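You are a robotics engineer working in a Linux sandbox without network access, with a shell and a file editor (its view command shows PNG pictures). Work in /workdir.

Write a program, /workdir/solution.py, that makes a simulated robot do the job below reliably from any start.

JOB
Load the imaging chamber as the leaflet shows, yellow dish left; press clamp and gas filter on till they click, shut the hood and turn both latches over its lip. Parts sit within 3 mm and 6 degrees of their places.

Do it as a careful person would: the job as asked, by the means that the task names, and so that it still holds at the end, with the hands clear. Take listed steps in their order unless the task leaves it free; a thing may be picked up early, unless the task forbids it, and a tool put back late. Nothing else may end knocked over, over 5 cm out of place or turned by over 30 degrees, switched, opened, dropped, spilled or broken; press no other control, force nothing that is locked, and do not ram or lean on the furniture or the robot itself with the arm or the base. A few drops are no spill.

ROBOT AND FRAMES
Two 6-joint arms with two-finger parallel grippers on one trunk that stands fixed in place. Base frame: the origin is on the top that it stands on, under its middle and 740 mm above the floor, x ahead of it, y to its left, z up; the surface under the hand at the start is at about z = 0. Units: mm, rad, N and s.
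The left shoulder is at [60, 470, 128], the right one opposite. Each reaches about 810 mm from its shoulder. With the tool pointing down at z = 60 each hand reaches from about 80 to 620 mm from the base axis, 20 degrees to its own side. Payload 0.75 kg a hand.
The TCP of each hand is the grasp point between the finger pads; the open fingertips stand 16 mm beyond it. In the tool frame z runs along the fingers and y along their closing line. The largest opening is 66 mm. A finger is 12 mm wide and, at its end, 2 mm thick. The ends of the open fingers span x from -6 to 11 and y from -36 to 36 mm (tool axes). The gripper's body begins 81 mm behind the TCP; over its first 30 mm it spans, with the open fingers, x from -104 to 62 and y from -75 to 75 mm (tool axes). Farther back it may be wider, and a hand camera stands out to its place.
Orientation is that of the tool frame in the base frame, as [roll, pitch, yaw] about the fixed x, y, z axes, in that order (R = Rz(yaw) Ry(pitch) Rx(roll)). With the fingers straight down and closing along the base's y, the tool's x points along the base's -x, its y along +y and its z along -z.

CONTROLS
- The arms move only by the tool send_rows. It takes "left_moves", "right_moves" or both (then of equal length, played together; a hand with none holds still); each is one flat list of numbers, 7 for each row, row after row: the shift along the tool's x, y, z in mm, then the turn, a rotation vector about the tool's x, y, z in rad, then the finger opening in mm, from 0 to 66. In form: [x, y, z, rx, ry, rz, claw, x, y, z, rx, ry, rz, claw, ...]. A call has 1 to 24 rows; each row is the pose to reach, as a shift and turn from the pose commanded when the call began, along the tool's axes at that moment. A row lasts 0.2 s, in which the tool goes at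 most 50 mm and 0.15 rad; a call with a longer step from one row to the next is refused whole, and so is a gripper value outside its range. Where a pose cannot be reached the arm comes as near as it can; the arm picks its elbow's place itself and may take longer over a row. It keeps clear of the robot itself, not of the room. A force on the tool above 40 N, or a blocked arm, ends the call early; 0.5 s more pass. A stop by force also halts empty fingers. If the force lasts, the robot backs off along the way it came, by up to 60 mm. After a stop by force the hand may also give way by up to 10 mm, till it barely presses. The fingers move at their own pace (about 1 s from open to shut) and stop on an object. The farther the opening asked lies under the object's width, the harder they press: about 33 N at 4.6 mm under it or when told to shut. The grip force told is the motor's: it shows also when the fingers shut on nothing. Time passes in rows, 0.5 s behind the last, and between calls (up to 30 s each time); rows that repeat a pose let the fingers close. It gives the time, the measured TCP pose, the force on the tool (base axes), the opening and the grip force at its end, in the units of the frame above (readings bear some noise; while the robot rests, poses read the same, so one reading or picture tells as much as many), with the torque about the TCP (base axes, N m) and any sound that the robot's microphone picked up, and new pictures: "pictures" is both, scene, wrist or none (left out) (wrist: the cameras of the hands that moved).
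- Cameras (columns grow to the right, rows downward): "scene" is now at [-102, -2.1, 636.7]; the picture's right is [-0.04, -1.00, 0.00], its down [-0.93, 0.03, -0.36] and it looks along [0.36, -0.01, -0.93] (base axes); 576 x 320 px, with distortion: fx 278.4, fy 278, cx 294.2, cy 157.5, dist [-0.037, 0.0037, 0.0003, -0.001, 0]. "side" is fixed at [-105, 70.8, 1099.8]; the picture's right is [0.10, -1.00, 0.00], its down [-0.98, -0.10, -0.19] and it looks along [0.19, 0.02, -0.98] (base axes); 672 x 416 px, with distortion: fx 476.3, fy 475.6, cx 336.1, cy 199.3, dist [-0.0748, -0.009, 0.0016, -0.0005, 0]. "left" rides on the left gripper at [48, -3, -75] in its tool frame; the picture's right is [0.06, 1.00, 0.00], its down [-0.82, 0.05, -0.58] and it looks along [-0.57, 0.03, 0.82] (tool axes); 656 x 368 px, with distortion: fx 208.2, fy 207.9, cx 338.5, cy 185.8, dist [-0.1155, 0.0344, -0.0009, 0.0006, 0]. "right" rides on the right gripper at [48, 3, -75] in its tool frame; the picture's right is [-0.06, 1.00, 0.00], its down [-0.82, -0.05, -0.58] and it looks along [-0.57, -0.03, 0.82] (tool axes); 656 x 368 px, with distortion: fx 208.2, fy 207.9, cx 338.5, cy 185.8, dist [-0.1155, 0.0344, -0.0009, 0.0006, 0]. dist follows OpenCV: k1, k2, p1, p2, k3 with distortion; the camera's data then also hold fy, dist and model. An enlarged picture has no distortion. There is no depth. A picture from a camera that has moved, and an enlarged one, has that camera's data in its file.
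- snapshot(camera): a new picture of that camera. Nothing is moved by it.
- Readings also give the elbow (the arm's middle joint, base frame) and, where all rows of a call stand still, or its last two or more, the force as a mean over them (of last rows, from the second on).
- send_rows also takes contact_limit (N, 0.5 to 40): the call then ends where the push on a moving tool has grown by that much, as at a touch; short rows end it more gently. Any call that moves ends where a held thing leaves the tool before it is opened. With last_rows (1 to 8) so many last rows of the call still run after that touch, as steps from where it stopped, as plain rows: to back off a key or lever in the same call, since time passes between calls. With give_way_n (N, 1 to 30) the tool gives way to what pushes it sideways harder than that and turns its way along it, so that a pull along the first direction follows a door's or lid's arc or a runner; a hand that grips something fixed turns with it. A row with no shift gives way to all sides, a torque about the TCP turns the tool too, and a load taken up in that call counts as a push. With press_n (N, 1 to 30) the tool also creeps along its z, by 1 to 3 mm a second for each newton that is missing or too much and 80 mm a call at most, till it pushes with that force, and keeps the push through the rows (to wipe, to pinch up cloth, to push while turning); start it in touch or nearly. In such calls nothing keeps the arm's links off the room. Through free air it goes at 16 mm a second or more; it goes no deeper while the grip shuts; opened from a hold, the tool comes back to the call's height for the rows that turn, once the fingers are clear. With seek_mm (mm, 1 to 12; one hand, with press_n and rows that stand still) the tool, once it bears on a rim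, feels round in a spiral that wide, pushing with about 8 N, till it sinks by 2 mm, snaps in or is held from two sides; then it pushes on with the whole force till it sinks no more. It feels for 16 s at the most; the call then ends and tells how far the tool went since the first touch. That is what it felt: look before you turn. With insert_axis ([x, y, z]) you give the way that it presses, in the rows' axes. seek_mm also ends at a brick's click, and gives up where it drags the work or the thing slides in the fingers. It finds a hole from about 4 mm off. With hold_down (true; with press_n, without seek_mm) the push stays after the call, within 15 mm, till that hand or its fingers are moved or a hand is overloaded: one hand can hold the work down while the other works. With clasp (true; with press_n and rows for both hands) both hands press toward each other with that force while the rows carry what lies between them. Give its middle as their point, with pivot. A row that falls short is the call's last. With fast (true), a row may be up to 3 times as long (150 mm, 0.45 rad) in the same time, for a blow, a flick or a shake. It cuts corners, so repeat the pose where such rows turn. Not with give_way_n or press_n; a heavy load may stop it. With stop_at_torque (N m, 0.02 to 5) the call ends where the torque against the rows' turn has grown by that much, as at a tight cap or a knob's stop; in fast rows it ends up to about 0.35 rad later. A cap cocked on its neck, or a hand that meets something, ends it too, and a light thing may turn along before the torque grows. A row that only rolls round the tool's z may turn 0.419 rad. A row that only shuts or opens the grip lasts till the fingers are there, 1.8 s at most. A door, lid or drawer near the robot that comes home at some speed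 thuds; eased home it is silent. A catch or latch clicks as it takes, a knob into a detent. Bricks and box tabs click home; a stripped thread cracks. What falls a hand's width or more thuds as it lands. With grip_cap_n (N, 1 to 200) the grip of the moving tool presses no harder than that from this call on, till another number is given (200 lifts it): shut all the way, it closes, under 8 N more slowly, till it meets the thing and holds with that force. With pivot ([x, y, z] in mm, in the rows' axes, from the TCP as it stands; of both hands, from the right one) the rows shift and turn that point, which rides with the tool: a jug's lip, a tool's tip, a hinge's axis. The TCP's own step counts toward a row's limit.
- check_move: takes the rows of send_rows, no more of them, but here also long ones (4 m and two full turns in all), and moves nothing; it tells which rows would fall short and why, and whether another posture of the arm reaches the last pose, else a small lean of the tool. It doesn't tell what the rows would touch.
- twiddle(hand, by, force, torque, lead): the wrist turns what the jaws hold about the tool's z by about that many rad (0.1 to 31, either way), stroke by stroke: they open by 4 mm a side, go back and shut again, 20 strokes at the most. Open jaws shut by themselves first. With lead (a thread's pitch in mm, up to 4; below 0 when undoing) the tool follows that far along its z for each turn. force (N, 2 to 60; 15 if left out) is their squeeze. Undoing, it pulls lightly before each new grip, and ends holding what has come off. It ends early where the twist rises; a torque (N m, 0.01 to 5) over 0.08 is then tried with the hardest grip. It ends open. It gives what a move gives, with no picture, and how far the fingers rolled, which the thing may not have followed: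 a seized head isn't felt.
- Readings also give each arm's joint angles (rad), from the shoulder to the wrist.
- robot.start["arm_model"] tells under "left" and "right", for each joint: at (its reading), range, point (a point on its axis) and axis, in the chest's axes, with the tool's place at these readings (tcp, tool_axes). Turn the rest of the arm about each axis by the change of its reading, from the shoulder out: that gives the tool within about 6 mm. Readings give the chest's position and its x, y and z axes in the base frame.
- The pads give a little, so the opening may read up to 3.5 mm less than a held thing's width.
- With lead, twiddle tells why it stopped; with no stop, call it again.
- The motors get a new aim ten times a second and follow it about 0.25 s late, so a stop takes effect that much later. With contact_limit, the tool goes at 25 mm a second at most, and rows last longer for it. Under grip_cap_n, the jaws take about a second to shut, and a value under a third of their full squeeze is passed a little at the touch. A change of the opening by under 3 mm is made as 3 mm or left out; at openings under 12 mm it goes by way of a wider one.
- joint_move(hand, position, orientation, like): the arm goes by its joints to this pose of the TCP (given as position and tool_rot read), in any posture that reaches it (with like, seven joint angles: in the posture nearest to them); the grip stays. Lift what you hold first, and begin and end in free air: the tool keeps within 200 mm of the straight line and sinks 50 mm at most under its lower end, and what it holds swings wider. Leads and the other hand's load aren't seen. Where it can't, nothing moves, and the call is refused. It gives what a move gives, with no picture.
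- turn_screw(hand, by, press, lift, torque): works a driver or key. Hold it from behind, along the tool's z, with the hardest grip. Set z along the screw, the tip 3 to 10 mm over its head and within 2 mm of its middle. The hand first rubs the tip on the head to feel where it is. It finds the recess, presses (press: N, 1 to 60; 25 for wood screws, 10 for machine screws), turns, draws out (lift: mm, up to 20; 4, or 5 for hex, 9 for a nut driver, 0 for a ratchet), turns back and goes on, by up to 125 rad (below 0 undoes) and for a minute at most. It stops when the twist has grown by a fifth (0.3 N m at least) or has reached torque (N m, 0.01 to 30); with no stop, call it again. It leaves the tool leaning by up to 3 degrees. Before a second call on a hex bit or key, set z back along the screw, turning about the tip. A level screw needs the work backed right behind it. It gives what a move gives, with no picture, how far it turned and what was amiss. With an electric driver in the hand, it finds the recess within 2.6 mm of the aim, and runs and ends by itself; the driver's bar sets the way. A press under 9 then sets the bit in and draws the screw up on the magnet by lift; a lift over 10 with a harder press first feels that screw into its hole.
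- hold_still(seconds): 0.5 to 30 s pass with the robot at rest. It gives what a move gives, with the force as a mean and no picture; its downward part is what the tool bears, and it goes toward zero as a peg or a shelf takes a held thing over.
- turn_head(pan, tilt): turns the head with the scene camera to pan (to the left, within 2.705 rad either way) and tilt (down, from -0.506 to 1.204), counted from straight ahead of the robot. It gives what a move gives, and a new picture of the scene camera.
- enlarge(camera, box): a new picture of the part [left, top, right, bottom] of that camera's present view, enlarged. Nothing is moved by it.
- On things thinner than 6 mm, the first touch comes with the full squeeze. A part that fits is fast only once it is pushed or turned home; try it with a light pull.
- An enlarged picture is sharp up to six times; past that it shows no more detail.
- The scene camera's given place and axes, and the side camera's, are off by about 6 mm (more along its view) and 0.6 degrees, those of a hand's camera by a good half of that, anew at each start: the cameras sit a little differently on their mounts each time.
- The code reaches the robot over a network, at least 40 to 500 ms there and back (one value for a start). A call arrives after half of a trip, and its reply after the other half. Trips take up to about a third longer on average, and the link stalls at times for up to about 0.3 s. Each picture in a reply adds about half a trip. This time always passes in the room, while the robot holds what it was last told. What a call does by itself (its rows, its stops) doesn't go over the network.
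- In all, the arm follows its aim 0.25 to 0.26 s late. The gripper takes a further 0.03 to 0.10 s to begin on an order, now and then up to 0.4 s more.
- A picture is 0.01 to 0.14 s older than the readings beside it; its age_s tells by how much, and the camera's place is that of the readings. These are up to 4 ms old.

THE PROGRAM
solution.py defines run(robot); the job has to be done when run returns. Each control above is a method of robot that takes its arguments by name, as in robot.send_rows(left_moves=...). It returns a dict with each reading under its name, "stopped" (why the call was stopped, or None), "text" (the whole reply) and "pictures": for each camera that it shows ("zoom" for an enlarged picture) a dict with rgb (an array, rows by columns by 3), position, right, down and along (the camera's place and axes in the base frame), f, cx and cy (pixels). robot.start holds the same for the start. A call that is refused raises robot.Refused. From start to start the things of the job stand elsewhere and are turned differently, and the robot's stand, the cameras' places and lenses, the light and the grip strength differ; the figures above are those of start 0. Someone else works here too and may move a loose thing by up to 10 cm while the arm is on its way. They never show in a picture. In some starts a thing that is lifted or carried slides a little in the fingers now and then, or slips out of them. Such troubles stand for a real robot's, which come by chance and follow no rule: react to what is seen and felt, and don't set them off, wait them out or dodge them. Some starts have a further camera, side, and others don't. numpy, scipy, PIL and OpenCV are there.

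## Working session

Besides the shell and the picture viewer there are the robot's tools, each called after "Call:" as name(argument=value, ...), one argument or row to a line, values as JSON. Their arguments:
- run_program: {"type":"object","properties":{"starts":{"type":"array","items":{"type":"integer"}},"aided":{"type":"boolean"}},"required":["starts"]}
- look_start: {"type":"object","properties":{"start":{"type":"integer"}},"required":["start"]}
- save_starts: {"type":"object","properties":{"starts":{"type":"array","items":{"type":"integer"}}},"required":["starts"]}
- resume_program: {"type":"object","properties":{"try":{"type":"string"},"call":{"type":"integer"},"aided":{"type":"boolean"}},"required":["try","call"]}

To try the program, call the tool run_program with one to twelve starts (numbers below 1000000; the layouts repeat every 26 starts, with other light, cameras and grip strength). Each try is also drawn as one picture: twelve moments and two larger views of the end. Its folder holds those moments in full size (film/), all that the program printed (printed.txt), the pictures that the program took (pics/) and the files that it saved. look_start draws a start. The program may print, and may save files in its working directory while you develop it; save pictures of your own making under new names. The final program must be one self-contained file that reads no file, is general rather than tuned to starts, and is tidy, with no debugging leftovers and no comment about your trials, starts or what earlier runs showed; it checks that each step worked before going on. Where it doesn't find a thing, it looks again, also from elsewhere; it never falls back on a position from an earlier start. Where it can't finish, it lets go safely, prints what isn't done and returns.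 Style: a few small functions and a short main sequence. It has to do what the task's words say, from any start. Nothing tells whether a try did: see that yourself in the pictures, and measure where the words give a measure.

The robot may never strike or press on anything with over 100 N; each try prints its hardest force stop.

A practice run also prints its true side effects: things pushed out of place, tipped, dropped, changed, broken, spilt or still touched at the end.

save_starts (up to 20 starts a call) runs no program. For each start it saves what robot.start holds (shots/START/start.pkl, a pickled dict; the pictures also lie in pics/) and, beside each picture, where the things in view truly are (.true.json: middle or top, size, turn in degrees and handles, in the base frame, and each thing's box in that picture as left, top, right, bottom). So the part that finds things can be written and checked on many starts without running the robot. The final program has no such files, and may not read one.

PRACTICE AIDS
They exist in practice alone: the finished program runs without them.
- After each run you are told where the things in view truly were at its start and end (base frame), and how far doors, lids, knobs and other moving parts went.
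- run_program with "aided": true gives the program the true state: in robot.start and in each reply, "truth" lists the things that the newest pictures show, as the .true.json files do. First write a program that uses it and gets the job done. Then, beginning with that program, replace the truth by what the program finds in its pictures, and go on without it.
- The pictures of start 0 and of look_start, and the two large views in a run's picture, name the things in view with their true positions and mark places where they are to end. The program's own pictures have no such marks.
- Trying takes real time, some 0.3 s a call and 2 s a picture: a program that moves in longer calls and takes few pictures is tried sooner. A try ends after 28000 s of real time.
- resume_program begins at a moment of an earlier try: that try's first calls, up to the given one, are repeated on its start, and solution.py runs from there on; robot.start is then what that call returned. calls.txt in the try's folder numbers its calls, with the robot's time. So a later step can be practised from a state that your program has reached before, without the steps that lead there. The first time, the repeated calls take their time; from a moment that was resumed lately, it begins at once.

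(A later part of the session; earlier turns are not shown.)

View /workdir/runs/059_start99/film.png

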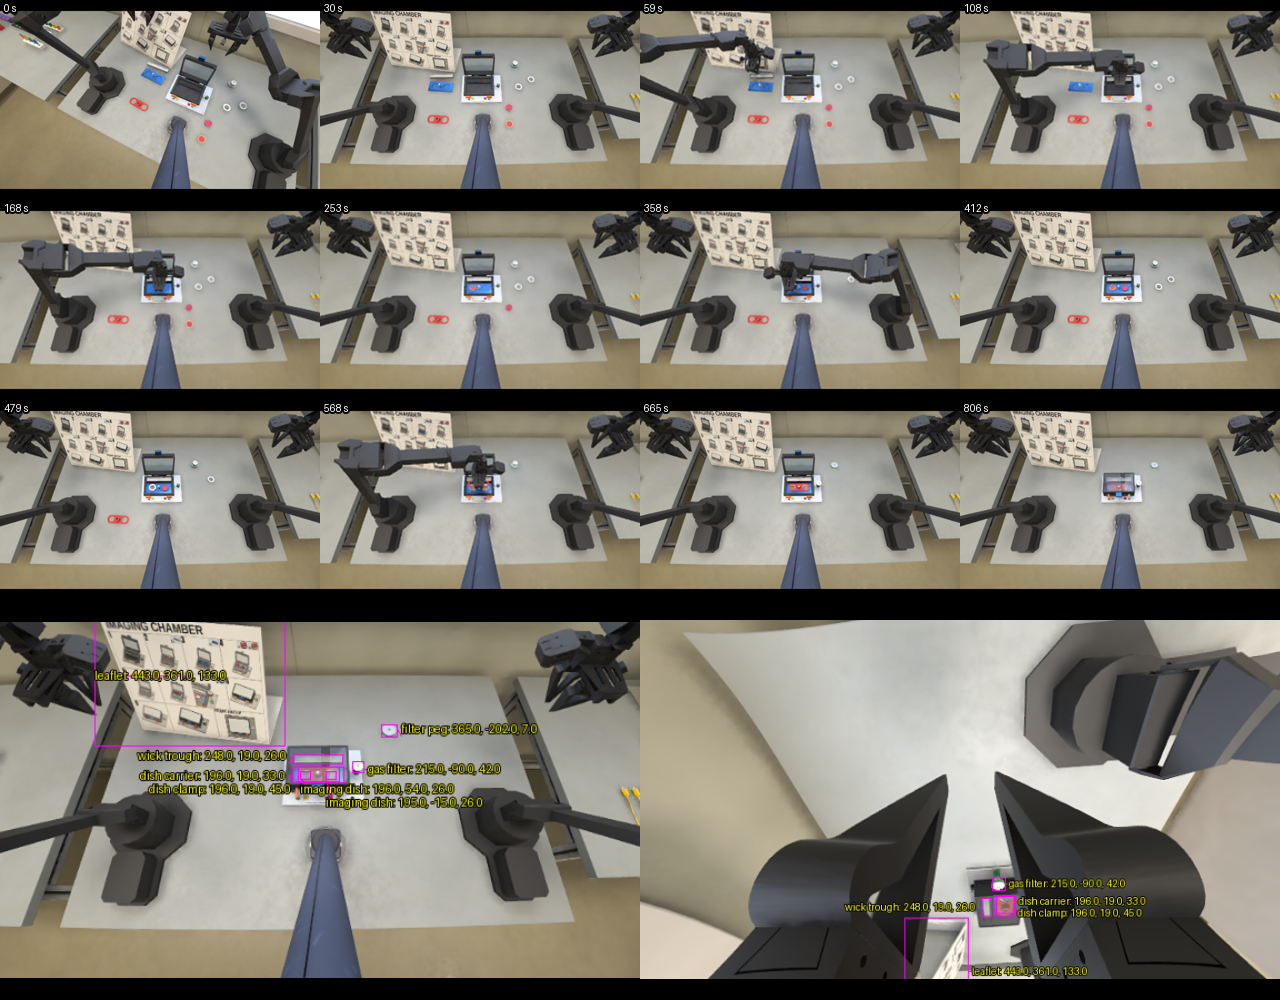

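```bash
cd /workdir; ls runs/059_start99 runs/059_start99/film; ls runs/059_start99/pics | head -20; ls pics | head -50; for d in runs/059_*; do echo $d $(grep -ci "thud" $d/calls.txt) $(cat $d/printed.txt | tr '\n' '|'); done; head -5 runs/059_start99/calls.txt
```

```text
runs/059_start99:
calls.txt
film
film.png
pics
printed.txt
solution.py

runs/059_start99/film:
00_0s.png
01_30s.png
02_59s.png
03_108s.png
04_168s.png
05_253s.png
06_358s.png
07_412s.png
08_479s.png
09_568s.png
10_665s.png
11_806s.png
000_left.json
000_left.png
000_right.json
000_right.png
000_scene.json
000_scene.png
000_side.json
000_side.png
011_scene.json
011_scene.png
012_scene.json
012_scene.png
013_zoom.json
013_zoom.png
014_side.json
014_side.png
015_zoom.json
015_zoom.png
017_left.json
017_left.png
d_carrier.png
d_clamp.png
d_cover.png
d_dish.png
d_filt.png
d_trough.png
lay.png
m.png
m2.png
runs/059_start100 0 The chamber is loaded, shut and latched.|
runs/059_start101 0 The chamber is loaded, shut and latched.|
runs/059_start102 0 The chamber is loaded, shut and latched.|
runs/059_start103 0 The chamber is loaded, shut and latched.|
runs/059_start92 0 The chamber is loaded, shut and latched.|
runs/059_start93 0 The chamber is loaded, shut and latched.|
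runs/059_start94 0 the yellow dish has been moved|The chamber is loaded, shut and latched.|
runs/059_start95 0 the trough is not where it was|The chamber is loaded, shut and latched.|
runs/059_start96 0 The chamber is loaded, shut and latched.|
runs/059_start97 0 The chamber is loaded, shut and latched.|
runs/059_start98 0 the carrier has been moved|The chamber is loaded, shut and latched.|
runs/059_start99 0 the cover of the yellow dish has slid or turned in the fingers|The chamber is loaded, shut and latched.|
1 0.8 s send_rows
2 2.8 s send_rows
3 6.8 s send_rows
4 7.6 s joint_move
5 8.4 s send_rows
```

```bash
cd /workdir; awk '$2>355 && $2<480' runs/059_start99/calls.txt | awk '{printf "%s:%s:%s ",$1,$2,$4}'; echo; ls runs/059_start99/pics/*.png | awk -F/ '{printf "%s ",$NF}'; echo; ls runs/*/pics/*zoom.png | wc -l; ls; ls runs | head -12
```

```text
241:356.7:send_rows 242:357.5:send_rows 243:359.8:send_rows 244:361.8:send_rows 245:363.8:send_rows 246:364.6:send_rows 247:367.0:send_rows 248:367.8:send_rows 249:368.6:send_rows 250:369.4:send_rows 251:370.2:send_rows 252:371.0:send_rows 253:371.8:send_rows 254:372.6:send_rows 255:373.4:send_rows 256:374.2:send_rows 257:375.0:send_rows 258:375.8:send_rows 259:376.8:send_rows 260:377.6:send_rows 261:379.2:send_rows 262:380.4:send_rows 263:384.2:send_rows 264:387.0:send_rows 265:388.8:send_rows 266:390.6:send_rows 267:392.4:send_rows 268:393.2:send_rows 269:394.0:send_rows 270:394.8:send_rows 271:395.6:send_rows 272:396.4:send_rows 273:397.2:send_rows 274:398.0:send_rows 275:398.8:send_rows 276:399.6:send_rows 277:400.4:send_rows 278:401.2:send_rows 279:402.2:send_rows 280:404.1:send_rows 281:405.9:send_rows 282:410.5:send_rows 283:411.3:joint_move 284:411.4:snapshot 285:411.6:enlarge 286:411.8:snapshot 287:412.6:snapshot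 288:412.8:enlarge 289:414.4:enlarge 290:415.6:check_move 291:415.7:check_move 292:416.7:send_rows 293:417.5:send_rows 294:422.7:send_rows 295:423.5:send_rows 296:426.8:send_rows 297:427.6:send_rows 298:430.5:send_rows 299:431.3:send_rows 300:432.8:send_rows 301:434.4:send_rows 302:436.5:send_rows 303:437.3:send_rows 304:441.6:send_rows 305:442.4:send_rows 306:445.1:send_rows 307:445.9:send_rows 308:448.2:send_rows 309:450.2:send_rows 310:451.0:send_rows 311:453.2:send_rows 312:454.0:send_rows 313:454.9:send_rows 314:455.6:send_rows 315:456.4:send_rows 316:457.2:send_rows 317:458.1:send_rows 318:458.9:send_rows 319:459.6:send_rows 320:460.4:send_rows 321:461.4:send_rows 322:462.2:send_rows 323:463.7:send_rows 324:465.7:send_rows 325:466.5:send_rows 326:468.0:send_rows 327:470.0:send_rows 328:475.4:send_rows 329:477.6:send_rows 330:478.5:joint_move 331:478.5:snapshot 332:478.7:enlarge 333:479.8:check_move 334:479.9:check_move 
000_left.png 000_right.png 000_scene.png 000_side.png 011_scene.png 012_scene.png 013_zoom.png 014_side.png 015_zoom.png 017_left.png 019_left.png 021_right.png 022_right.png 023_scene.png 024_zoom.png 025_scene.png 026_zoom.png 027_scene.png 028_zoom.png 029_zoom.png 030_scene.png 031_zoom.png 032_zoom.png 033_scene.png 034_zoom.png 035_zoom.png 036_zoom.png 037_scene.png 038_zoom.png 039_zoom.png 040_scene.png 041_zoom.png 042_zoom.png 043_scene.png 044_zoom.png 045_zoom.png 046_scene.png 047_zoom.png 048_zoom.png 049_scene.png 050_zoom.png 051_zoom.png 055_left.png 058_left.png 066_left.png 068_left.png 073_left.png 076_left.png 080_left.png 082_left.png 091_left.png 095_left.png 103_scene.png 104_zoom.png 108_left.png 111_left.png 114_left.png 118_left.png 123_left.png 125_left.png 129_left.png 131_left.png 139_left.png 142_left.png 150_scene.png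 151_zoom.png 155_right.png 159_right.png 163_right.png 167_right.png 171_right.png 174_right.png 177_right.png 182_right.png 192_right.png 196_right.png 203_scene.png 204_zoom.png 208_right.png 210_right.png 214_right.png 216_right.png 220_right.png 222_right.png 225_right.png 228_right.png 232_right.png 241_right.png 244_right.png 251_scene.png 252_zoom.png 256_right.png 258_right.png 262_right.png 265_right.png 269_right.png 271_right.png 273_right.png 278_right.png 293_right.png 318_scene.png 319_zoom.png 320_scene.png 321_scene.png 322_zoom.png 323_zoom.png 327_right.png 329_right.png 331_right.png 333_right.png 338_right.png 340_right.png 342_right.png 345_right.png 358_right.png 361_right.png 367_scene.png 368_zoom.png 372_right.png 374_right.png 377_right.png 379_right.png 383_right.png 386_right.png 388_right.png 391_right.png 397_right.png 400_right.png 407_scene.png 408_zoom.png 412_left.png 414_left.png 417_left.png 419_left.png 423_left.png 425_left.png 428_left.png 430_left.png 458_scene.png 459_zoom.png 463_right.png 465_right.png 467_right.png 469_right.png 473_right.png 475_right.png 477_right.png 482_right.png 499_scene.png 500_zoom.png 506_left.png 509_left.png 521_left.png 531_left.png 533_left.png 537_left.png 549_left.png 558_right.png 561_right.png 563_right.png 570_right.png 
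5682
dev
lay.py
pics
runs
shots
solution.py
start0
002_start0
003_start0
004_start0
005_start0
006_start0
007_start0
008_start0
009_start0
009_start1
009_start3
010_start0
010_start3
```

```bash
cd /workdir; python3 - <<'E'
import cv2,numpy as np
d='runs/059_start99/pics/'
n=['262_right','265_right','269_right','271_right','273_right','278_right','293_right','319_zoom','323_zoom']
ims=[]
for k in n:
    im=cv2.imread(d+k+'.png'); im=cv2.resize(im,(560,314)); cv2.putText(im,k,(4,16),0,.6,(0,255,255),2); ims.append(im)
cv2.imwrite('pics/m.png',np.vstack([np.hstack(ims[i:i+3]) for i in (0,3,6)]))
E
```

```text
(no output)
```

View /workdir/pics/m.png

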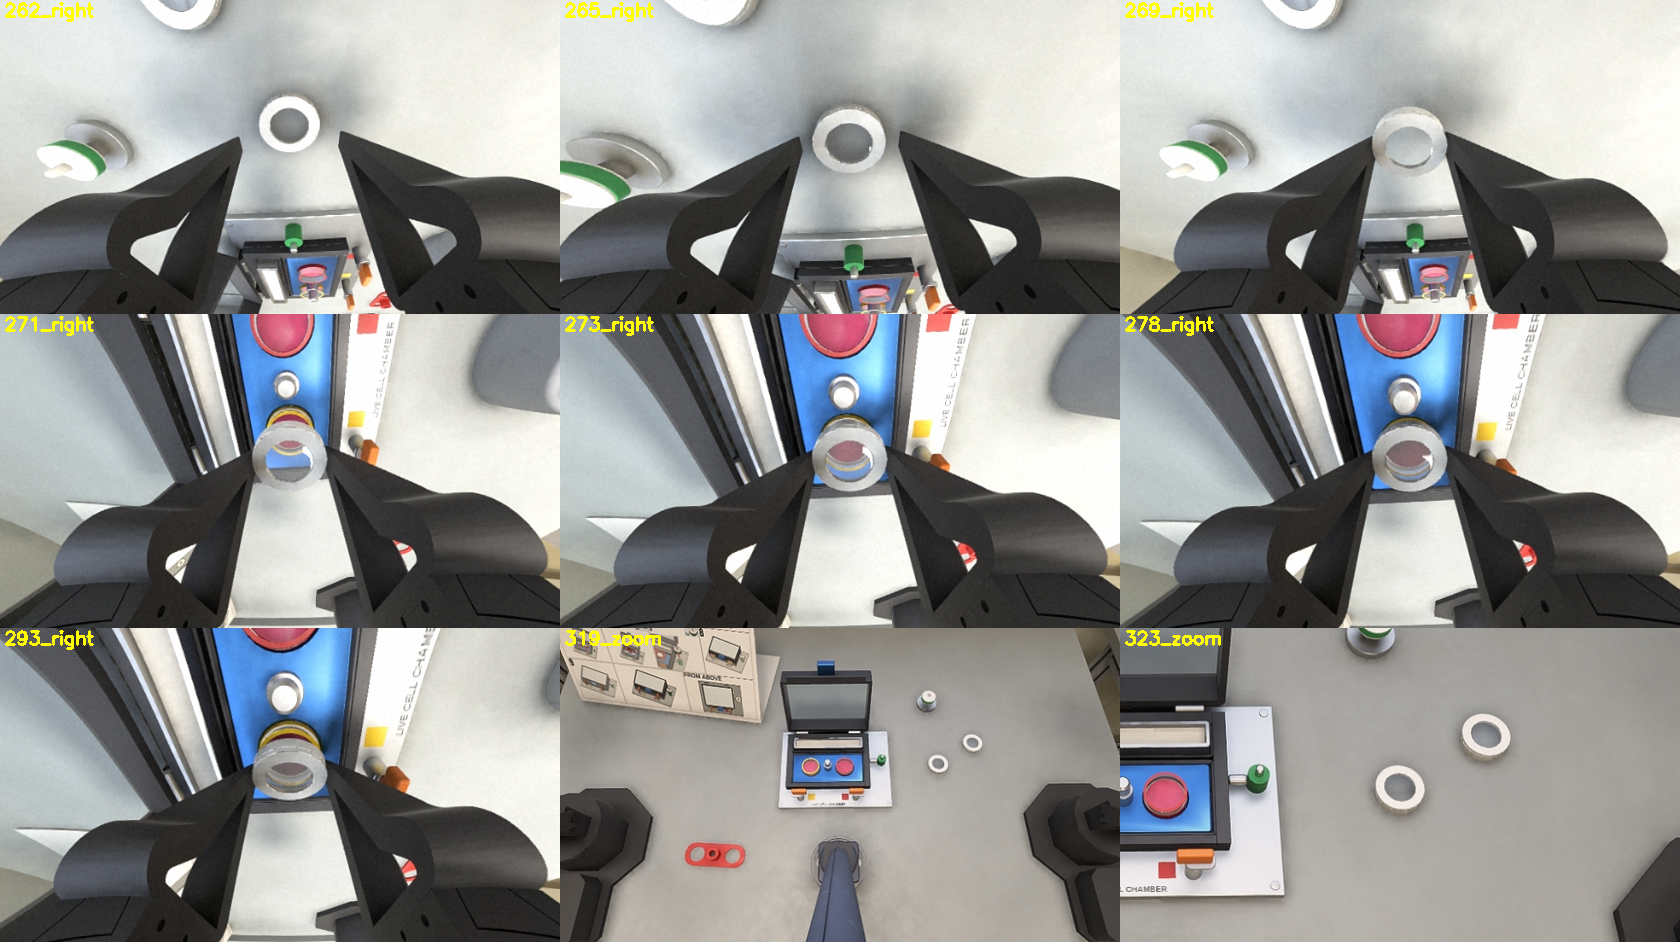

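View /workdir/runs/059_start99/pics/026_zoom.png

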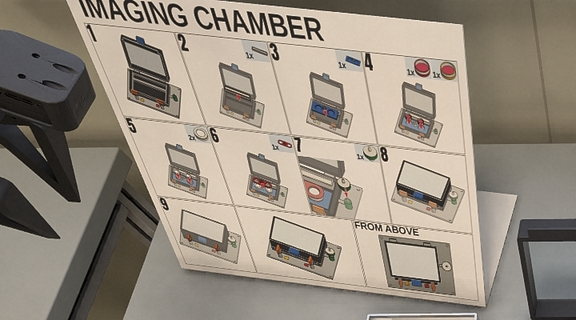

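Call:
run_program(
  starts=[130,131,132,133,134,135,136,137,138,139,140,141],
)

```text
start 130: the program ran to its end; ended at 771 s after 492 calls; force stops 0; side effects: none; picture: runs/060_start130/film.png
truly, at the start (base frame, mm): wick trough middle [270.0, 264.0, 10.0], turned -84.0 degrees; dish carrier middle [160.0, 316.0, 17.0], turned -97.0 degrees; imaging dish middle [65.0, -191.0, 7.0], turned -87.0 degrees; dish cover middle [148.0, -149.0, 5.0], turned -57.0 degrees; imaging dish middle [51.0, -98.0, 7.0], turned -87.0 degrees; dish cover middle [208.0, -230.0, 5.0], turned -61.0 degrees; dish clamp middle [10.0, 288.0, 8.0], turned -57.0 degrees; gas filter middle [260.0, -126.0, 24.0], turned -76.0 degrees; leaflet middle [423.0, 340.0, 133.0], turned -88.0 degrees; filter peg middle [260.0, -126.0, 7.0], turned -76.0 degrees; chamber hood middle [266.0, 70.0, 85.0], turned to 105.0 degrees (shut 0.0, open 105.0)
truly, at the end (base frame, mm): wick trough middle [198.0, 71.0, 26.0], turned -90.0 degrees; dish carrier middle [145.0, 69.0, 33.0], turned -90.0 degrees; imaging dish middle [145.0, 103.0, 26.0], turned -88.0 degrees; dish cover middle [145.0, 103.0, 31.0], turned -73.0 degrees; imaging dish middle [145.0, 36.0, 26.0], turned -87.0 degrees; dish cover middle [145.0, 35.0, 31.0], turned -75.0 degrees; dish clamp middle [145.0, 69.0, 45.0], turned -90.0 degrees; gas filter middle [165.0, -40.0, 42.0], turned -106.0 degrees; leaflet middle [423.0, 340.0, 133.0], turned -88.0 degrees; filter peg middle [260.0, -126.0, 7.0], turned -76.0 degrees; left hood latch middle [88.0, 125.0, 38.0], turned to 90.0 degrees (shut 90.0, open 0.0)
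truly, parts that move: chamber hood turns from 0 (shut) to 105 (open) degrees: 105 at the start, -0 to 105 on the way, -0 at the end; left hood latch turns from 90 (shut) to 0 (open) degrees: 0 at the start, 0 to 90 on the way, 90 at the end; right hood latch turns from 90 (shut) to 0 (open) degrees: 0 at the start, 0 to 90 on the way, 90 at the end
the left hand was stopped: stopped in row 5 (left hand): the held thing left the tool; the commanded pose is now the measured one
The chamber is loaded, shut and latched.

start 131: the program ran to its end; ended at 698 s after 459 calls; force stops 0; side effects: none; picture: runs/060_start131/film.png
truly, at the start (base frame, mm): wick trough middle [253.0, 232.0, 10.0], turned -86.0 degrees; dish carrier middle [171.0, 263.0, 17.0], turned -93.0 degrees; imaging dish middle [99.0, -271.0, 7.0], turned -90.0 degrees; dish cover middle [76.0, -176.0, 5.0], turned -74.0 degrees; imaging dish middle [12.0, -108.0, 7.0], turned -80.0 degrees; dish cover middle [173.0, -203.0, 5.0], turned -128.0 degrees; dish clamp middle [90.0, 270.0, 8.0], turned -87.0 degrees; gas filter middle [309.0, -230.0, 24.0], turned -101.0 degrees; chamber hood middle [266.0, 20.0, 85.0], turned to 105.0 degrees (shut 0.0, open 105.0); leaflet middle [393.0, 365.0, 133.0], turned -87.0 degrees; right hood latch middle [87.0, -36.0, 38.0], turned to 0.0 degrees (shut 90.0, open 0.0); filter peg middle [309.0, -230.0, 7.0], turned -101.0 degrees; left hood latch middle [87.0, 76.0, 38.0], turned to 0.0 degrees (shut 90.0, open 0.0)
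truly, at the end (base frame, mm): wick trough middle [197.0, 20.0, 26.0], turned -90.0 degrees; dish carrier middle [146.0, 19.0, 33.0], turned -90.0 degrees; imaging dish middle [146.0, 53.0, 26.0], turned -91.0 degrees; dish cover middle [146.0, 53.0, 31.0], turned -74.0 degrees; imaging dish middle [146.0, -14.0, 26.0], turned -65.0 degrees; dish cover middle [145.0, -15.0, 31.0], turned -127.0 degrees; dish clamp middle [146.0, 19.0, 45.0], turned -90.0 degrees; gas filter middle [165.0, -90.0, 42.0], turned -100.0 degrees; leaflet middle [393.0, 365.0, 133.0], turned -87.0 degrees; filter peg middle [308.0, -230.0, 7.0], turned -101.0 degrees
truly, parts that move: chamber hood turns from 0 (shut) to 105 (open) degrees: 105 at the start, -0 to 105 on the way, -0 at the end; right hood latch turns from 90 (shut) to 0 (open) degrees: 0 at the start, 0 to 90 on the way, 90 at the end; left hood latch turns from 90 (shut) to 0 (open) degrees: 0 at the start, 0 to 90 on the way, 90 at the end
The chamber is loaded, shut and latched.

start 132: the program ran to its end; ended at 756 s after 477 calls; force stops 0; side effects: none; picture: runs/060_start132/film.png
truly, at the start (base frame, mm): wick trough middle [260.0, 280.0, 10.0], turned -92.0 degrees; dish carrier middle [155.0, 281.0, 17.0], turned -107.0 degrees; imaging dish middle [8.0, -217.0, 7.0], turned -100.0 degrees; dish cover middle [158.0, -110.0, 5.0], turned -101.0 degrees; imaging dish middle [9.0, -129.0, 7.0], turned -115.0 degrees; dish cover middle [212.0, -211.0, 5.0], turned -102.0 degrees; dish clamp middle [11.0, 239.0, 8.0], turned -70.0 degrees; gas filter middle [306.0, -193.0, 24.0], turned -81.0 degrees; chamber hood middle [266.0, 70.0, 85.0], turned to 105.0 degrees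 (shut 0.0, open 105.0); right hood latch middle [87.0, 14.0, 38.0], turned to 0.0 degrees (shut 90.0, open 0.0); leaflet middle [394.0, 328.0, 133.0], turned -90.0 degrees; filter peg middle [306.0, -193.0, 7.0], turned -81.0 degrees; left hood latch middle [87.0, 126.0, 38.0], turned to 0.0 degrees (shut 90.0, open 0.0)
truly, at the end (base frame, mm): wick trough middle [197.0, 70.0, 26.0], turned -90.0 degrees; dish carrier middle [145.0, 69.0, 33.0], turned -90.0 degrees; imaging dish middle [146.0, 104.0, 26.0], turned -100.0 degrees; dish cover middle [146.0, 105.0, 31.0], turned -120.0 degrees; imaging dish middle [145.0, 35.0, 26.0], turned -102.0 degrees; dish cover middle [145.0, 34.0, 31.0], turned -103.0 degrees; dish clamp middle [145.0, 69.0, 45.0], turned -90.0 degrees; gas filter middle [165.0, -40.0, 42.0], turned -90.0 degrees; leaflet middle [394.0, 328.0, 133.0], turned -90.0 degrees; filter peg middle [306.0, -193.0, 7.0], turned -81.0 degrees; left hood latch middle [88.0, 125.0, 38.0], turned to 90.0 degrees (shut 90.0, open 0.0)
truly, parts that move: chamber hood turns from 0 (shut) to 105 (open) degrees: 105 at the start, -0 to 105 on the way, -0 at the end; right hood latch turns from 90 (shut) to 0 (open) degrees: 0 at the start, 0 to 90 on the way, 90 at the end; left hood latch turns from 90 (shut) to 0 (open) degrees: 0 at the start, 0 to 90 on the way, 90 at the end
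the cover of the yellow dish is not where it was
The chamber is loaded, shut and latched.

start 133: the program ran to its end; ended at 896 s after 472 calls; force stops 0; side effects: none; picture: runs/060_start133/film.png
truly, at the start (base frame, mm): wick trough middle [265.0, 300.0, 10.0], turned -97.0 degrees; dish carrier middle [182.0, 221.0, 17.0], turned -89.0 degrees; imaging dish middle [36.0, -205.0, 7.0], turned -103.0 degrees; dish cover middle [188.0, -159.0, 5.0], turned -62.0 degrees; imaging dish middle [144.0, -238.0, 7.0], turned -88.0 degrees; dish cover middle [241.0, -289.0, 5.0], turned -81.0 degrees; dish clamp middle [15.0, 191.0, 8.0], turned -75.0 degrees; gas filter middle [340.0, -243.0, 24.0], turned -113.0 degrees; chamber hood middle [316.0, 20.0, 85.0], turned to 105.0 degrees (shut 0.0, open 105.0); leaflet middle [455.0, 329.0, 133.0], turned -98.0 degrees; filter peg middle [340.0, -243.0, 7.0], turned -113.0 degrees; left hood latch middle [137.0, 76.0, 38.0], turned to 0.0 degrees (shut 90.0, open 0.0); right hood latch middle [137.0, -36.0, 38.0], turned to 0.0 degrees (shut 90.0, open 0.0)
truly, at the end (base frame, mm): wick trough middle [247.0, 19.0, 26.0], turned -90.0 degrees; dish carrier middle [197.0, 19.0, 33.0], turned -90.0 degrees; imaging dish middle [197.0, 54.0, 26.0], turned -105.0 degrees; dish cover middle [197.0, 54.0, 31.0], turned -61.0 degrees; imaging dish middle [197.0, -14.0, 26.0], turned -117.0 degrees; dish cover middle [196.0, -15.0, 31.0], turned -82.0 degrees; dish clamp middle [197.0, 19.0, 45.0], turned -90.0 degrees; gas filter middle [215.0, -90.0, 42.0], turned -113.0 degrees; leaflet middle [455.0, 329.0, 133.0], turned -98.0 degrees; filter peg middle [340.0, -243.0, 7.0],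 turned -113.0 degrees
truly, parts that move: chamber hood turns from 0 (shut) to 105 (open) degrees: 105 at the start, -0 to 105 on the way, -0 at the end; left hood latch turns from 90 (shut) to 0 (open) degrees: 0 at the start, 0 to 90 on the way, 90 at the end; right hood latch turns from 90 (shut) to 0 (open) degrees: 0 at the start, 0 to 90 on the way, 90 at the end
The chamber is loaded, shut and latched.

start 134: the program ran to its end; ended at 830 s after 482 calls; force stops 0; side effects: none; picture: runs/060_start134/film.png
truly, at the start (base frame, mm): wick trough middle [240.0, 294.0, 10.0], turned -81.0 degrees; dish carrier middle [141.0, 305.0, 17.0], turned -81.0 degrees; imaging dish middle [36.0, -251.0, 7.0], turned -88.0 degrees; dish cover middle [136.0, -123.0, 5.0], turned -83.0 degrees; imaging dish middle [53.0, -165.0, 7.0], turned -64.0 degrees; dish cover middle [232.0, -248.0, 5.0], turned -62.0 degrees; dish clamp middle [16.0, 290.0, 8.0], turned -94.0 degrees; gas filter middle [297.0, -145.0, 24.0], turned -105.0 degrees; chamber hood middle [266.0, 70.0, 85.0], turned to 105.0 degrees (shut 0.0, open 105.0); leaflet middle [394.0, 403.0, 133.0], turned -91.0 degrees; filter peg middle [297.0, -145.0, 7.0], turned -105.0 degrees; right hood latch middle [87.0, 14.0, 38.0], turned to 0.0 degrees (shut 90.0, open 0.0); left hood latch middle [87.0, 126.0, 38.0], turned to 0.0 degrees (shut 90.0, open 0.0)
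truly, at the end (base frame, mm): wick trough middle [198.0, 70.0, 26.0], turned -90.0 degrees; dish carrier middle [146.0, 69.0, 33.0], turned -90.0 degrees; imaging dish middle [146.0, 103.0, 26.0], turned -87.0 degrees; dish cover middle [145.0, 102.0, 31.0], turned -53.0 degrees; imaging dish middle [146.0, 35.0, 26.0], turned -64.0 degrees; dish cover middle [145.0, 34.0, 31.0], turned -62.0 degrees; dish clamp middle [146.0, 69.0, 45.0], turned -90.0 degrees; gas filter middle [165.0, -40.0, 42.0], turned -105.0 degrees; leaflet middle [394.0, 403.0, 133.0], turned -91.0 degrees; filter peg middle [296.0, -146.0, 7.0], turned -105.0 degrees; left hood latch middle [88.0, 125.0, 38.0], turned to 90.0 degrees (shut 90.0, open 0.0)
truly, parts that move: chamber hood turns from 0 (shut) to 105 (open) degrees: 105 at the start, -0 to 105 on the way, -0 at the end; right hood latch turns from 90 (shut) to 0 (open) degrees: 0 at the start, 0 to 90 on the way, 90 at the end; left hood latch turns from 90 (shut) to 0 (open) degrees: 0 at the start, 0 to 90 on the way, 90 at the end
The chamber is loaded, shut and latched.

start 135: the program ran to its end; ended at 761 s after 489 calls; force stops 0; side effects: none; picture: runs/060_start135/film.png
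truly, at the start (base frame, mm): wick trough middle [320.0, 253.0, 10.0], turned -70.0 degrees; dish carrier middle [203.0, 255.0, 17.0], turned -103.0 degrees; imaging dish middle [5.0, -228.0, 7.0], turned -60.0 degrees; dish cover middle [176.0, -170.0, 5.0], turned -121.0 degrees; imaging dish middle [24.0, -157.0, 7.0], turned -109.0 degrees; dish cover middle [276.0, -218.0, 5.0], turned -80.0 degrees; dish clamp middle [8.0, 130.0, 8.0], turned -97.0 degrees; gas filter middle [404.0, -208.0, 24.0], turned -106.0 degrees; chamber hood middle [316.0, 20.0, 85.0], turned to 105.0 degrees (shut 0.0, open 105.0); leaflet middle [487.0, 376.0, 133.0], turned -92.0 degrees; filter peg middle [404.0, -208.0, 7.0], turned -106.0 degrees; right hood latch middle [137.0, -36.0, 38.0], turned to 0.0 degrees (shut 90.0, open 0.0); left hood latch middle [137.0, 76.0, 38.0], turned to 0.0 degrees (shut 90.0, open 0.0)
truly, at the end (base frame, mm): wick trough middle [247.0, 20.0, 26.0], turned -90.0 degrees; dish carrier middle [196.0, 20.0, 33.0], turned -90.0 degrees; imaging dish middle [196.0, 53.0, 26.0], turned -61.0 degrees; dish cover middle [196.0, 52.0, 31.0], turned -124.0 degrees; imaging dish middle [196.0, -14.0, 26.0], turned -140.0 degrees; dish cover middle [196.0, -14.0, 31.0], turned -111.0 degrees; dish clamp middle [196.0, 20.0, 45.0], turned -91.0 degrees; gas filter middle [215.0, -90.0, 42.0], turned -107.0 degrees; leaflet middle [487.0, 376.0, 133.0], turned -92.0 degrees; filter peg middle [403.0, -209.0, 7.0], turned -106.0 degrees
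truly, parts that move: chamber hood turns from 0 (shut) to 105 (open) degrees: 105 at the start, -0 to 105 on the way, -0 at the end; right hood latch turns from 90 (shut) to 0 (open) degrees: 0 at the start, 0 to 90 on the way, 90 at the end; left hood latch turns from 90 (shut) to 0 (open) degrees: 0 at the start, 0 to 90 on the way, 90 at the end
The chamber is loaded, shut and latched.

start 136: the program ran to its end; ended at 805 s after 475 calls; force stops 0; side effects: none; picture: runs/060_start136/film.png
truly, at the start (base frame, mm): wick trough middle [261.0, 282.0, 10.0], turned -90.0 degrees; dish carrier middle [144.0, 277.0, 17.0], turned -82.0 degrees; imaging dish middle [53.0, -254.0, 7.0], turned -99.0 degrees; dish cover middle [218.0, -136.0, 5.0], turned -72.0 degrees; imaging dish middle [92.0, -104.0, 7.0], turned -107.0 degrees; dish cover middle [225.0, -219.0, 5.0], turned -91.0 degrees; dish clamp middle [25.0, 293.0, 8.0], turned -59.0 degrees; gas filter middle [307.0, -167.0, 24.0], turned -61.0 degrees; leaflet middle [401.0, 338.0, 133.0], turned -92.0 degrees; filter peg middle [307.0, -167.0, 7.0], turned -61.0 degrees; chamber hood middle [266.0, 70.0, 85.0], turned to 105.0 degrees (shut 0.0, open 105.0)
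truly, at the end (base frame, mm): wick trough middle [197.0, 70.0, 26.0], turned -90.0 degrees; dish carrier middle [146.0, 69.0, 33.0], turned -90.0 degrees; imaging dish middle [146.0, 103.0, 26.0], turned -101.0 degrees; dish cover middle [146.0, 103.0, 31.0], turned -87.0 degrees; imaging dish middle [145.0, 35.0, 26.0], turned -105.0 degrees; dish cover middle [145.0, 35.0, 31.0], turned -90.0 degrees; dish clamp middle [146.0, 69.0, 45.0], turned -90.0 degrees; gas filter middle [165.0, -40.0, 42.0], turned -61.0 degrees; leaflet middle [401.0, 338.0, 133.0], turned -92.0 degrees; filter peg middle [307.0, -167.0, 7.0], turned -61.0 degrees; left hood latch middle [88.0, 125.0, 38.0], turned to 90.0 degrees (shut 90.0, open 0.0)
truly, parts that move: chamber hood turns from 0 (shut) to 105 (open) degrees: 105 at the start, -0 to 105 on the way, -0 at the end; left hood latch turns from 90 (shut) to 0 (open) degrees: 0 at the start, 0 to 90 on the way, 90 at the end; right hood latch turns from 90 (shut) to 0 (open) degrees: 0 at the start, 0 to 90 on the way, 90 at the end
The chamber is loaded, shut and latched.

start 137: the program ran to its end; ended at 723 s after 466 calls; force stops 0; side effects: none; picture: runs/060_start137/film.png
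truly, at the start (base frame, mm): wick trough middle [313.0, 283.0, 10.0], turned -87.0 degrees; dish carrier middle [202.0, 242.0, 17.0], turned -71.0 degrees; imaging dish middle [98.0, -301.0, 7.0], turned -85.0 degrees; dish cover middle [279.0, -223.0, 5.0], turned -99.0 degrees; imaging dish middle [68.0, -100.0, 7.0], turned -91.0 degrees; dish cover middle [234.0, -299.0, 5.0], turned -92.0 degrees; dish clamp middle [43.0, 227.0, 8.0], turned -83.0 degrees; gas filter middle [369.0, -166.0, 24.0], turned -96.0 degrees; chamber hood middle [316.0, 20.0, 85.0], turned to 105.0 degrees (shut 0.0, open 105.0); filter peg middle [369.0, -166.0, 7.0], turned -96.0 degrees; leaflet middle [453.0, 349.0, 133.0], turned -93.0 degrees; right hood latch middle [137.0, -36.0, 38.0], turned to 0.0 degrees (shut 90.0, open 0.0); left hood latch middle [137.0, 76.0, 38.0], turned to 0.0 degrees (shut 90.0, open 0.0)
truly, at the end (base frame, mm): wick trough middle [247.0, 19.0, 26.0], turned -90.0 degrees; dish carrier middle [197.0, 19.0, 33.0], turned -90.0 degrees; imaging dish middle [197.0, 54.0, 26.0], turned -116.0 degrees; dish cover middle [196.0, -15.0, 31.0], turned -98.0 degrees; imaging dish middle [197.0, -15.0, 26.0], turned -91.0 degrees; dish cover middle [196.0, 55.0, 31.0], turned -91.0 degrees; dish clamp middle [197.0, 19.0, 45.0], turned -90.0 degrees; gas filter middle [215.0, -90.0, 42.0], turned -80.0 degrees; leaflet middle [453.0, 349.0, 133.0], turned -93.0 degrees; filter peg middle [369.0, -166.0, 7.0], turned -96.0 degrees
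truly, parts that move: chamber hood turns from 0 (shut) to 105 (open) degrees: 105 at the start, -0 to 105 on the way, -0 at the end; right hood latch turns from 90 (shut) to 0 (open) degrees: 0 at the start, 0 to 90 on the way, 90 at the end; left hood latch turns from 90 (shut) to 0 (open) degrees: 0 at the start, 0 to 90 on the way, 90 at the end
The chamber is loaded, shut and latched.

start 138: the program ran to its end; ended at 776 s after 474 calls; force stops 0; side effects: none; picture: runs/060_start138/film.png
truly, at the start (base frame, mm): wick trough middle [274.0, 217.0, 10.0], turned -91.0 degrees; dish carrier middle [205.0, 242.0, 17.0], turned -87.0 degrees; imaging dish middle [27.0, -271.0, 7.0], turned -120.0 degrees; dish cover middle [214.0, -161.0, 5.0], turned -75.0 degrees; imaging dish middle [72.0, -164.0, 7.0], turned -68.0 degrees; dish cover middle [310.0, -177.0, 5.0], turned -70.0 degrees; dish clamp middle [56.0, 256.0, 8.0], turned -75.0 degrees; gas filter middle [381.0, -177.0, 24.0], turned -59.0 degrees; chamber hood middle [316.0, 20.0, 85.0], turned to 105.0 degrees (shut 0.0, open 105.0); filter peg middle [381.0, -177.0, 7.0], turned -59.0 degrees; left hood latch middle [137.0, 76.0, 38.0], turned to 0.0 degrees (shut 90.0, open 0.0); right hood latch middle [137.0, -36.0, 38.0], turned to 0.0 degrees (shut 90.0, open 0.0); leaflet middle [452.0, 387.0, 133.0], turned -101.0 degrees
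truly, at the end (base frame, mm): wick trough middle [247.0, 20.0, 26.0], turned -90.0 degrees; dish carrier middle [195.0, 20.0, 33.0], turned -90.0 degrees; imaging dish middle [195.0, 54.0, 26.0], turned -119.0 degrees; dish cover middle [195.0, 54.0, 31.0], turned -75.0 degrees; imaging dish middle [195.0, -15.0, 26.0], turned -69.0 degrees; dish cover middle [195.0, -16.0, 31.0], turned -70.0 degrees; dish clamp middle [195.0, 20.0, 45.0], turned -90.0 degrees; gas filter middle [215.0, -90.0, 42.0], turned -59.0 degrees; leaflet middle [452.0, 387.0, 133.0], turned -101.0 degrees; filter peg middle [381.0, -177.0, 7.0], turned -59.0 degrees
truly, parts that move: chamber hood turns from 0 (shut) to 105 (open) degrees: 105 at the start, -0 to 105 on the way, -0 at the end; left hood latch turns from 90 (shut) to 0 (open) degrees: 0 at the start, 0 to 90 on the way, 90 at the end; right hood latch turns from 90 (shut) to 0 (open) degrees: 0 at the start, 0 to 90 on the way, 90 at the end
the clamp is not where it was
The chamber is loaded, shut and latched.

start 139: the program ran to its end; ended at 722 s after 478 calls; force stops 0; side effects: none; picture: runs/060_start139/film.png
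truly, at the start (base frame, mm): wick trough middle [237.0, 330.0, 10.0], turned -79.0 degrees; dish carrier middle [150.0, 306.0, 17.0], turned -97.0 degrees; imaging dish middle [-3.0, -167.0, 7.0], turned -80.0 degrees; dish cover middle [157.0, -150.0, 5.0], turned -90.0 degrees; imaging dish middle [92.0, -132.0, 7.0], turned -114.0 degrees; dish cover middle [22.0, -90.0, 5.0], turned -73.0 degrees; dish clamp middle [7.0, 206.0, 8.0], turned -76.0 degrees; gas filter middle [280.0, -200.0, 24.0], turned -107.0 degrees; leaflet middle [402.0, 367.0, 133.0], turned -92.0 degrees; chamber hood middle [266.0, 70.0, 85.0], turned to 105.0 degrees (shut 0.0, open 105.0); filter peg middle [280.0, -200.0, 7.0], turned -107.0 degrees; left hood latch middle [87.0, 126.0, 38.0], turned to 0.0 degrees (shut 90.0, open 0.0); right hood latch middle [87.0, 14.0, 38.0], turned to 0.0 degrees (shut 90.0, open 0.0)
truly, at the end (base frame, mm): wick trough middle [197.0, 70.0, 26.0], turned -90.0 degrees; dish carrier middle [147.0, 70.0, 33.0], turned -90.0 degrees; imaging dish middle [146.0, 103.0, 26.0], turned -78.0 degrees; dish cover middle [146.0, 35.0, 31.0], turned -89.0 degrees; imaging dish middle [147.0, 35.0, 26.0], turned -115.0 degrees; dish cover middle [146.0, 103.0, 31.0], turned -72.0 degrees; dish clamp middle [147.0, 70.0, 45.0], turned -90.0 degrees; gas filter middle [165.0, -40.0, 42.0], turned -109.0 degrees; leaflet middle [402.0, 367.0, 133.0], turned -92.0 degrees; filter peg middle [280.0, -201.0, 7.0], turned -107.0 degrees; left hood latch middle [88.0, 125.0, 38.0], turned to 90.0 degrees (shut 90.0, open 0.0)
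truly, parts that move: chamber hood turns from 0 (shut) to 105 (open) degrees: 105 at the start, -0 to 105 on the way, -0 at the end; left hood latch turns from 90 (shut) to 0 (open) degrees: 0 at the start, 0 to 90 on the way, 90 at the end; right hood latch turns from 90 (shut) to 0 (open) degrees: 0 at the start, 0 to 90 on the way, 90 at the end
the carrier has been moved
The chamber is loaded, shut and latched.

start 140: the program ran to its end; ended at 702 s after 451 calls; force stops 0; side effects: none; picture: runs/060_start140/film.png
truly, at the start (base frame, mm): wick trough middle [304.0, 240.0, 10.0], turned -83.0 degrees; dish carrier middle [212.0, 256.0, 17.0], turned -82.0 degrees; imaging dish middle [62.0, -135.0, 7.0], turned -58.0 degrees; dish cover middle [177.0, -154.0, 5.0], turned -103.0 degrees; imaging dish middle [91.0, -213.0, 7.0], turned -108.0 degrees; dish cover middle [114.0, -298.0, 5.0], turned -62.0 degrees; dish clamp middle [89.0, 213.0, 8.0], turned -105.0 degrees; gas filter middle [302.0, -259.0, 24.0], turned -90.0 degrees; chamber hood middle [316.0, 20.0, 85.0], turned to 105.0 degrees (shut 0.0, open 105.0); right hood latch middle [137.0, -36.0, 38.0], turned to 0.0 degrees (shut 90.0, open 0.0); filter peg middle [302.0, -259.0, 7.0], turned -90.0 degrees; left hood latch middle [137.0, 76.0, 38.0], turned to 0.0 degrees (shut 90.0, open 0.0); leaflet middle [443.0, 404.0, 133.0], turned -89.0 degrees
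truly, at the end (base frame, mm): wick trough middle [247.0, 19.0, 26.0], turned -90.0 degrees; dish carrier middle [196.0, 19.0, 33.0], turned -90.0 degrees; imaging dish middle [196.0, 53.0, 26.0], turned -57.0 degrees; dish cover middle [196.0, -16.0, 31.0], turned -104.0 degrees; imaging dish middle [196.0, -15.0, 26.0], turned -137.0 degrees; dish cover middle [195.0, 52.0, 31.0], turned -91.0 degrees; dish clamp middle [196.0, 19.0, 45.0], turned -91.0 degrees; gas filter middle [215.0, -90.0, 42.0], turned -91.0 degrees; leaflet middle [443.0, 404.0, 133.0], turned -89.0 degrees; filter peg middle [302.0, -259.0, 7.0], turned -90.0 degrees
truly, parts that move: chamber hood turns from 0 (shut) to 105 (open) degrees: 105 at the start, -0 to 105 on the way, -0 at the end; right hood latch turns from 90 (shut) to 0 (open) degrees: 0 at the start, 0 to 90 on the way, 90 at the end; left hood latch turns from 90 (shut) to 0 (open) degrees: 0 at the start, 0 to 90 on the way, 90 at the end
The chamber is loaded, shut and latched.

start 141: the program ran to its end; ended at 906 s after 496 calls; force stops 0; side effects: none; picture: runs/060_start141/film.png
truly, at the start (base frame, mm): wick trough middle [414.0, 108.0, 10.0], turned -83.0 degrees; dish carrier middle [205.0, 227.0, 17.0], turned -81.0 degrees; imaging dish middle [110.0, -260.0, 7.0], turned -69.0 degrees; dish cover middle [249.0, -188.0, 5.0], turned -95.0 degrees; imaging dish middle [118.0, -179.0, 7.0], turned -98.0 degrees; dish cover middle [329.0, -277.0, 5.0], turned -89.0 degrees; dish clamp middle [8.0, 235.0, 8.0], turned -100.0 degrees; gas filter middle [341.0, -181.0, 24.0], turned -58.0 degrees; chamber hood middle [316.0, 20.0, 85.0], turned to 105.0 degrees (shut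 0.0, open 105.0); filter peg middle [341.0, -181.0, 7.0], turned -58.0 degrees; left hood latch middle [137.0, 76.0, 38.0], turned to 0.0 degrees (shut 90.0, open 0.0); right hood latch middle [137.0, -36.0, 38.0], turned to 0.0 degrees (shut 90.0, open 0.0); leaflet middle [435.0, 407.0, 133.0], turned -90.0 degrees
truly, at the end (base frame, mm): wick trough middle [248.0, 20.0, 26.0], turned -90.0 degrees; dish carrier middle [195.0, 20.0, 33.0], turned -90.0 degrees; imaging dish middle [195.0, 54.0, 26.0], turned -71.0 degrees; dish cover middle [195.0, 54.0, 31.0], turned -94.0 degrees; imaging dish middle [195.0, -14.0, 26.0], turned -100.0 degrees; dish cover middle [195.0, -14.0, 31.0], turned -91.0 degrees; dish clamp middle [195.0, 20.0, 45.0], turned -90.0 degrees; gas filter middle [215.0, -90.0, 42.0], turned -26.0 degrees; leaflet middle [435.0, 407.0, 133.0], turned -90.0 degrees; filter peg middle [341.0, -182.0, 7.0], turned -58.0 degrees
truly, parts that move: chamber hood turns from 0 (shut) to 105 (open) degrees: 105 at the start, -0 to 105 on the way, -0 at the end; left hood latch turns from 90 (shut) to 0 (open) degrees: 0 at the start, 0 to 90 on the way, 90 at the end; right hood latch turns from 90 (shut) to 0 (open) degrees: 0 at the start, 0 to 90 on the way, 90 at the end
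The chamber is loaded, shut and latched.
```

```bash
cd /workdir; ls runs/060_start130/pics/*.png | awk -F/ '{printf "%s ",$NF}' | cut -c1-1500; echo; awk '$1<140 && $4!="send_rows"' runs/060_start130/calls.txt | awk '{printf "%s:%s:%s ",$1,$2,$4}'
```

```text
000_left.png 000_right.png 000_scene.png 000_side.png 011_scene.png 012_scene.png 013_zoom.png 014_side.png 015_zoom.png 018_left.png 019_left.png 021_right.png 022_right.png 024_scene.png 025_zoom.png 026_scene.png 027_zoom.png 028_scene.png 029_zoom.png 030_zoom.png 032_scene.png 033_zoom.png 034_zoom.png 035_scene.png 036_zoom.png 037_zoom.png 038_scene.png 039_zoom.png 040_zoom.png 041_scene.png 042_zoom.png 043_zoom.png 045_scene.png 046_zoom.png 047_zoom.png 048_scene.png 049_zoom.png 050_zoom.png 051_scene.png 052_zoom.png 053_zoom.png 057_left.png 060_left.png 066_left.png 069_left.png 080_scene.png 081_zoom.png 082_scene.png 083_scene.png 084_zoom.png 085_zoom.png 090_left.png 093_left.png 098_left.png 100_left.png 105_left.png 108_left.png 110_left.png 112_left.png 123_left.png 126_left.png 132_scene.png 133_zoom.png 137_left.png 139_left.png 142_left.png 145_left.png 150_left.png 152_left.png 154_left.png 158_left.png 165_left.png 169_left.png 176_scene.png 177_zoom.png 181_right.png 183_right.png 188_right.png 190_right.png 195_right.png 197_right.png 199_right.png 205_right.png 214_right.png 218_right.png 225_scene.png 226_zoom.png 230_right.png 233_right.png 237_right.png 239_right.png 243_right.png 245_right.png 248_right.png 250_right.png 252_right.png 269_right.png 272_right.png 279_scene.png 280_zoom.png 284_right.png 286_right.png 288_right.png 290_right.png 295_right.png 297_right.png 299_right.png 305_right.png 313_right.png 316_right.png 323_scene.png 32

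4:7.6:joint_move 8:16.1:joint_move 9:17.4:turn_head 10:17.6:snapshot 11:19.3:enlarge 12:20.2:snapshot 13:20.4:enlarge 20:28.6:snapshot 21:28.7:enlarge 22:28.8:snapshot 23:31.2:enlarge 24:31.5:snapshot 25:31.6:enlarge 26:36.5:enlarge 27:37.0:snapshot 28:37.1:enlarge 29:41.5:enlarge 30:41.9:snapshot 31:42.1:enlarge 32:43.5:enlarge 33:43.9:snapshot 34:44.0:enlarge 35:45.6:enlarge 36:45.9:snapshot 37:46.0:enlarge 38:51.1:enlarge 39:51.4:snapshot 40:51.6:enlarge 41:52.7:enlarge 42:53.0:snapshot 43:53.1:enlarge 44:54.8:enlarge 45:55.1:snapshot 46:55.3:enlarge 47:56.9:enlarge 48:57.8:check_move 49:57.9:check_move 68:91.2:joint_move 69:91.2:snapshot 70:91.4:enlarge 71:91.5:snapshot 72:95.8:snapshot 73:95.9:enlarge 74:101.0:enlarge 75:102.4:check_move 76:102.5:check_move 112:162.8:joint_move 113:162.8:snapshot 114:163.0:enlarge 115:164.2:check_move 116:164.3:check_move 
```

Call:
run_program(
  starts=[142,143],
)

```text
start 142: the program ran to its end; ended at 687 s after 465 calls; force stops 0; side effects: none; picture: runs/061_start142/film.png
truly, at the start (base frame, mm): wick trough middle [327.0, 219.0, 10.0], turned -92.0 degrees; dish carrier middle [192.0, 222.0, 17.0], turned -81.0 degrees; imaging dish middle [150.0, -290.0, 7.0], turned -91.0 degrees; dish cover middle [70.0, -71.0, 5.0], turned -71.0 degrees; imaging dish middle [48.0, -184.0, 7.0], turned -87.0 degrees; dish cover middle [229.0, -291.0, 5.0], turned -109.0 degrees; dish clamp middle [65.0, 202.0, 8.0], turned -73.0 degrees; gas filter middle [358.0, -155.0, 24.0], turned -88.0 degrees; chamber hood middle [316.0, 20.0, 85.0], turned to 105.0 degrees (shut 0.0, open 105.0); filter peg middle [358.0, -155.0, 7.0], turned -88.0 degrees; left hood latch middle [137.0, 76.0, 38.0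], turned to 0.0 degrees (shut 90.0, open 0.0); right hood latch middle [137.0, -36.0, 38.0], turned to 0.0 degrees (shut 90.0, open 0.0); leaflet middle [464.0, 382.0, 133.0], turned -93.0 degrees
truly, at the end (base frame, mm): wick trough middle [248.0, 19.0, 26.0], turned -90.0 degrees; dish carrier middle [196.0, 19.0, 33.0], turned -90.0 degrees; imaging dish middle [197.0, 54.0, 26.0], turned -92.0 degrees; dish cover middle [196.0, 54.0, 31.0], turned -102.0 degrees; imaging dish middle [197.0, -14.0, 26.0], turned -88.0 degrees; dish cover middle [197.0, -15.0, 31.0], turned -110.0 degrees; dish clamp middle [196.0, 19.0, 45.0], turned -90.0 degrees; gas filter middle [215.0, -90.0, 42.0], turned -73.0 degrees; leaflet middle [464.0, 382.0, 133.0], turned -93.0 degrees; filter peg middle [357.0, -156.0, 7.0], turned -88.0 degrees
truly, parts that move: chamber hood turns from 0 (shut) to 105 (open) degrees: 105 at the start, -0 to 105 on the way, -0 at the end; left hood latch turns from 90 (shut) to 0 (open) degrees: 0 at the start, 0 to 90 on the way, 90 at the end; right hood latch turns from 90 (shut) to 0 (open) degrees: 0 at the start, 0 to 90 on the way, 90 at the end
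The chamber is loaded, shut and latched.

start 143: the program ran to its end; ended at 706 s after 478 calls; force stops 0; side effects: none; picture: runs/061_start143/film.png
truly, at the start (base frame, mm): wick trough middle [284.0, 242.0, 10.0], turned -89.0 degrees; dish carrier middle [154.0, 323.0, 17.0], turned -86.0 degrees; imaging dish middle [81.0, -207.0, 7.0], turned -61.0 degrees; dish cover middle [195.0, -159.0, 5.0], turned -91.0 degrees; imaging dish middle [18.0, -85.0, 7.0], turned -122.0 degrees; dish cover middle [221.0, -249.0, 5.0], turned -101.0 degrees; dish clamp middle [33.0, 290.0, 8.0], turned -67.0 degrees; gas filter middle [263.0, -112.0, 24.0], turned -101.0 degrees; leaflet middle [420.0, 308.0, 133.0], turned -93.0 degrees; chamber hood middle [266.0, 70.0, 85.0], turned to 105.0 degrees (shut 0.0, open 105.0); filter peg middle [263.0, -112.0, 7.0], turned -101.0 degrees
truly, at the end (base frame, mm): wick trough middle [198.0, 70.0, 26.0], turned -90.0 degrees; dish carrier middle [145.0, 69.0, 33.0], turned -90.0 degrees; imaging dish middle [145.0, 104.0, 26.0], turned -75.0 degrees; dish cover middle [145.0, 103.0, 31.0], turned -105.0 degrees; imaging dish middle [145.0, 36.0, 26.0], turned -122.0 degrees; dish cover middle [145.0, 35.0, 31.0], turned -101.0 degrees; dish clamp middle [145.0, 69.0, 45.0], turned -90.0 degrees; gas filter middle [165.0, -40.0, 42.0], turned -131.0 degrees; leaflet middle [420.0, 308.0, 133.0], turned -93.0 degrees; filter peg middle [263.0, -112.0, 7.0], turned -101.0 degrees; left hood latch middle [88.0, 125.0, 38.0], turned to 90.0 degrees (shut 90.0, open 0.0)
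truly, parts that move: chamber hood turns from 0 (shut) to 105 (open) degrees: 105 at the start, -0 to 105 on the way, -0 at the end; left hood latch turns from 90 (shut) to 0 (open) degrees: 0 at the start, 0 to 90 on the way, 90 at the end; right hood latch turns from 90 (shut) to 0 (open) degrees: 0 at the start, 0 to 90 on the way, 90 at the end
The chamber is loaded, shut and latched.
```

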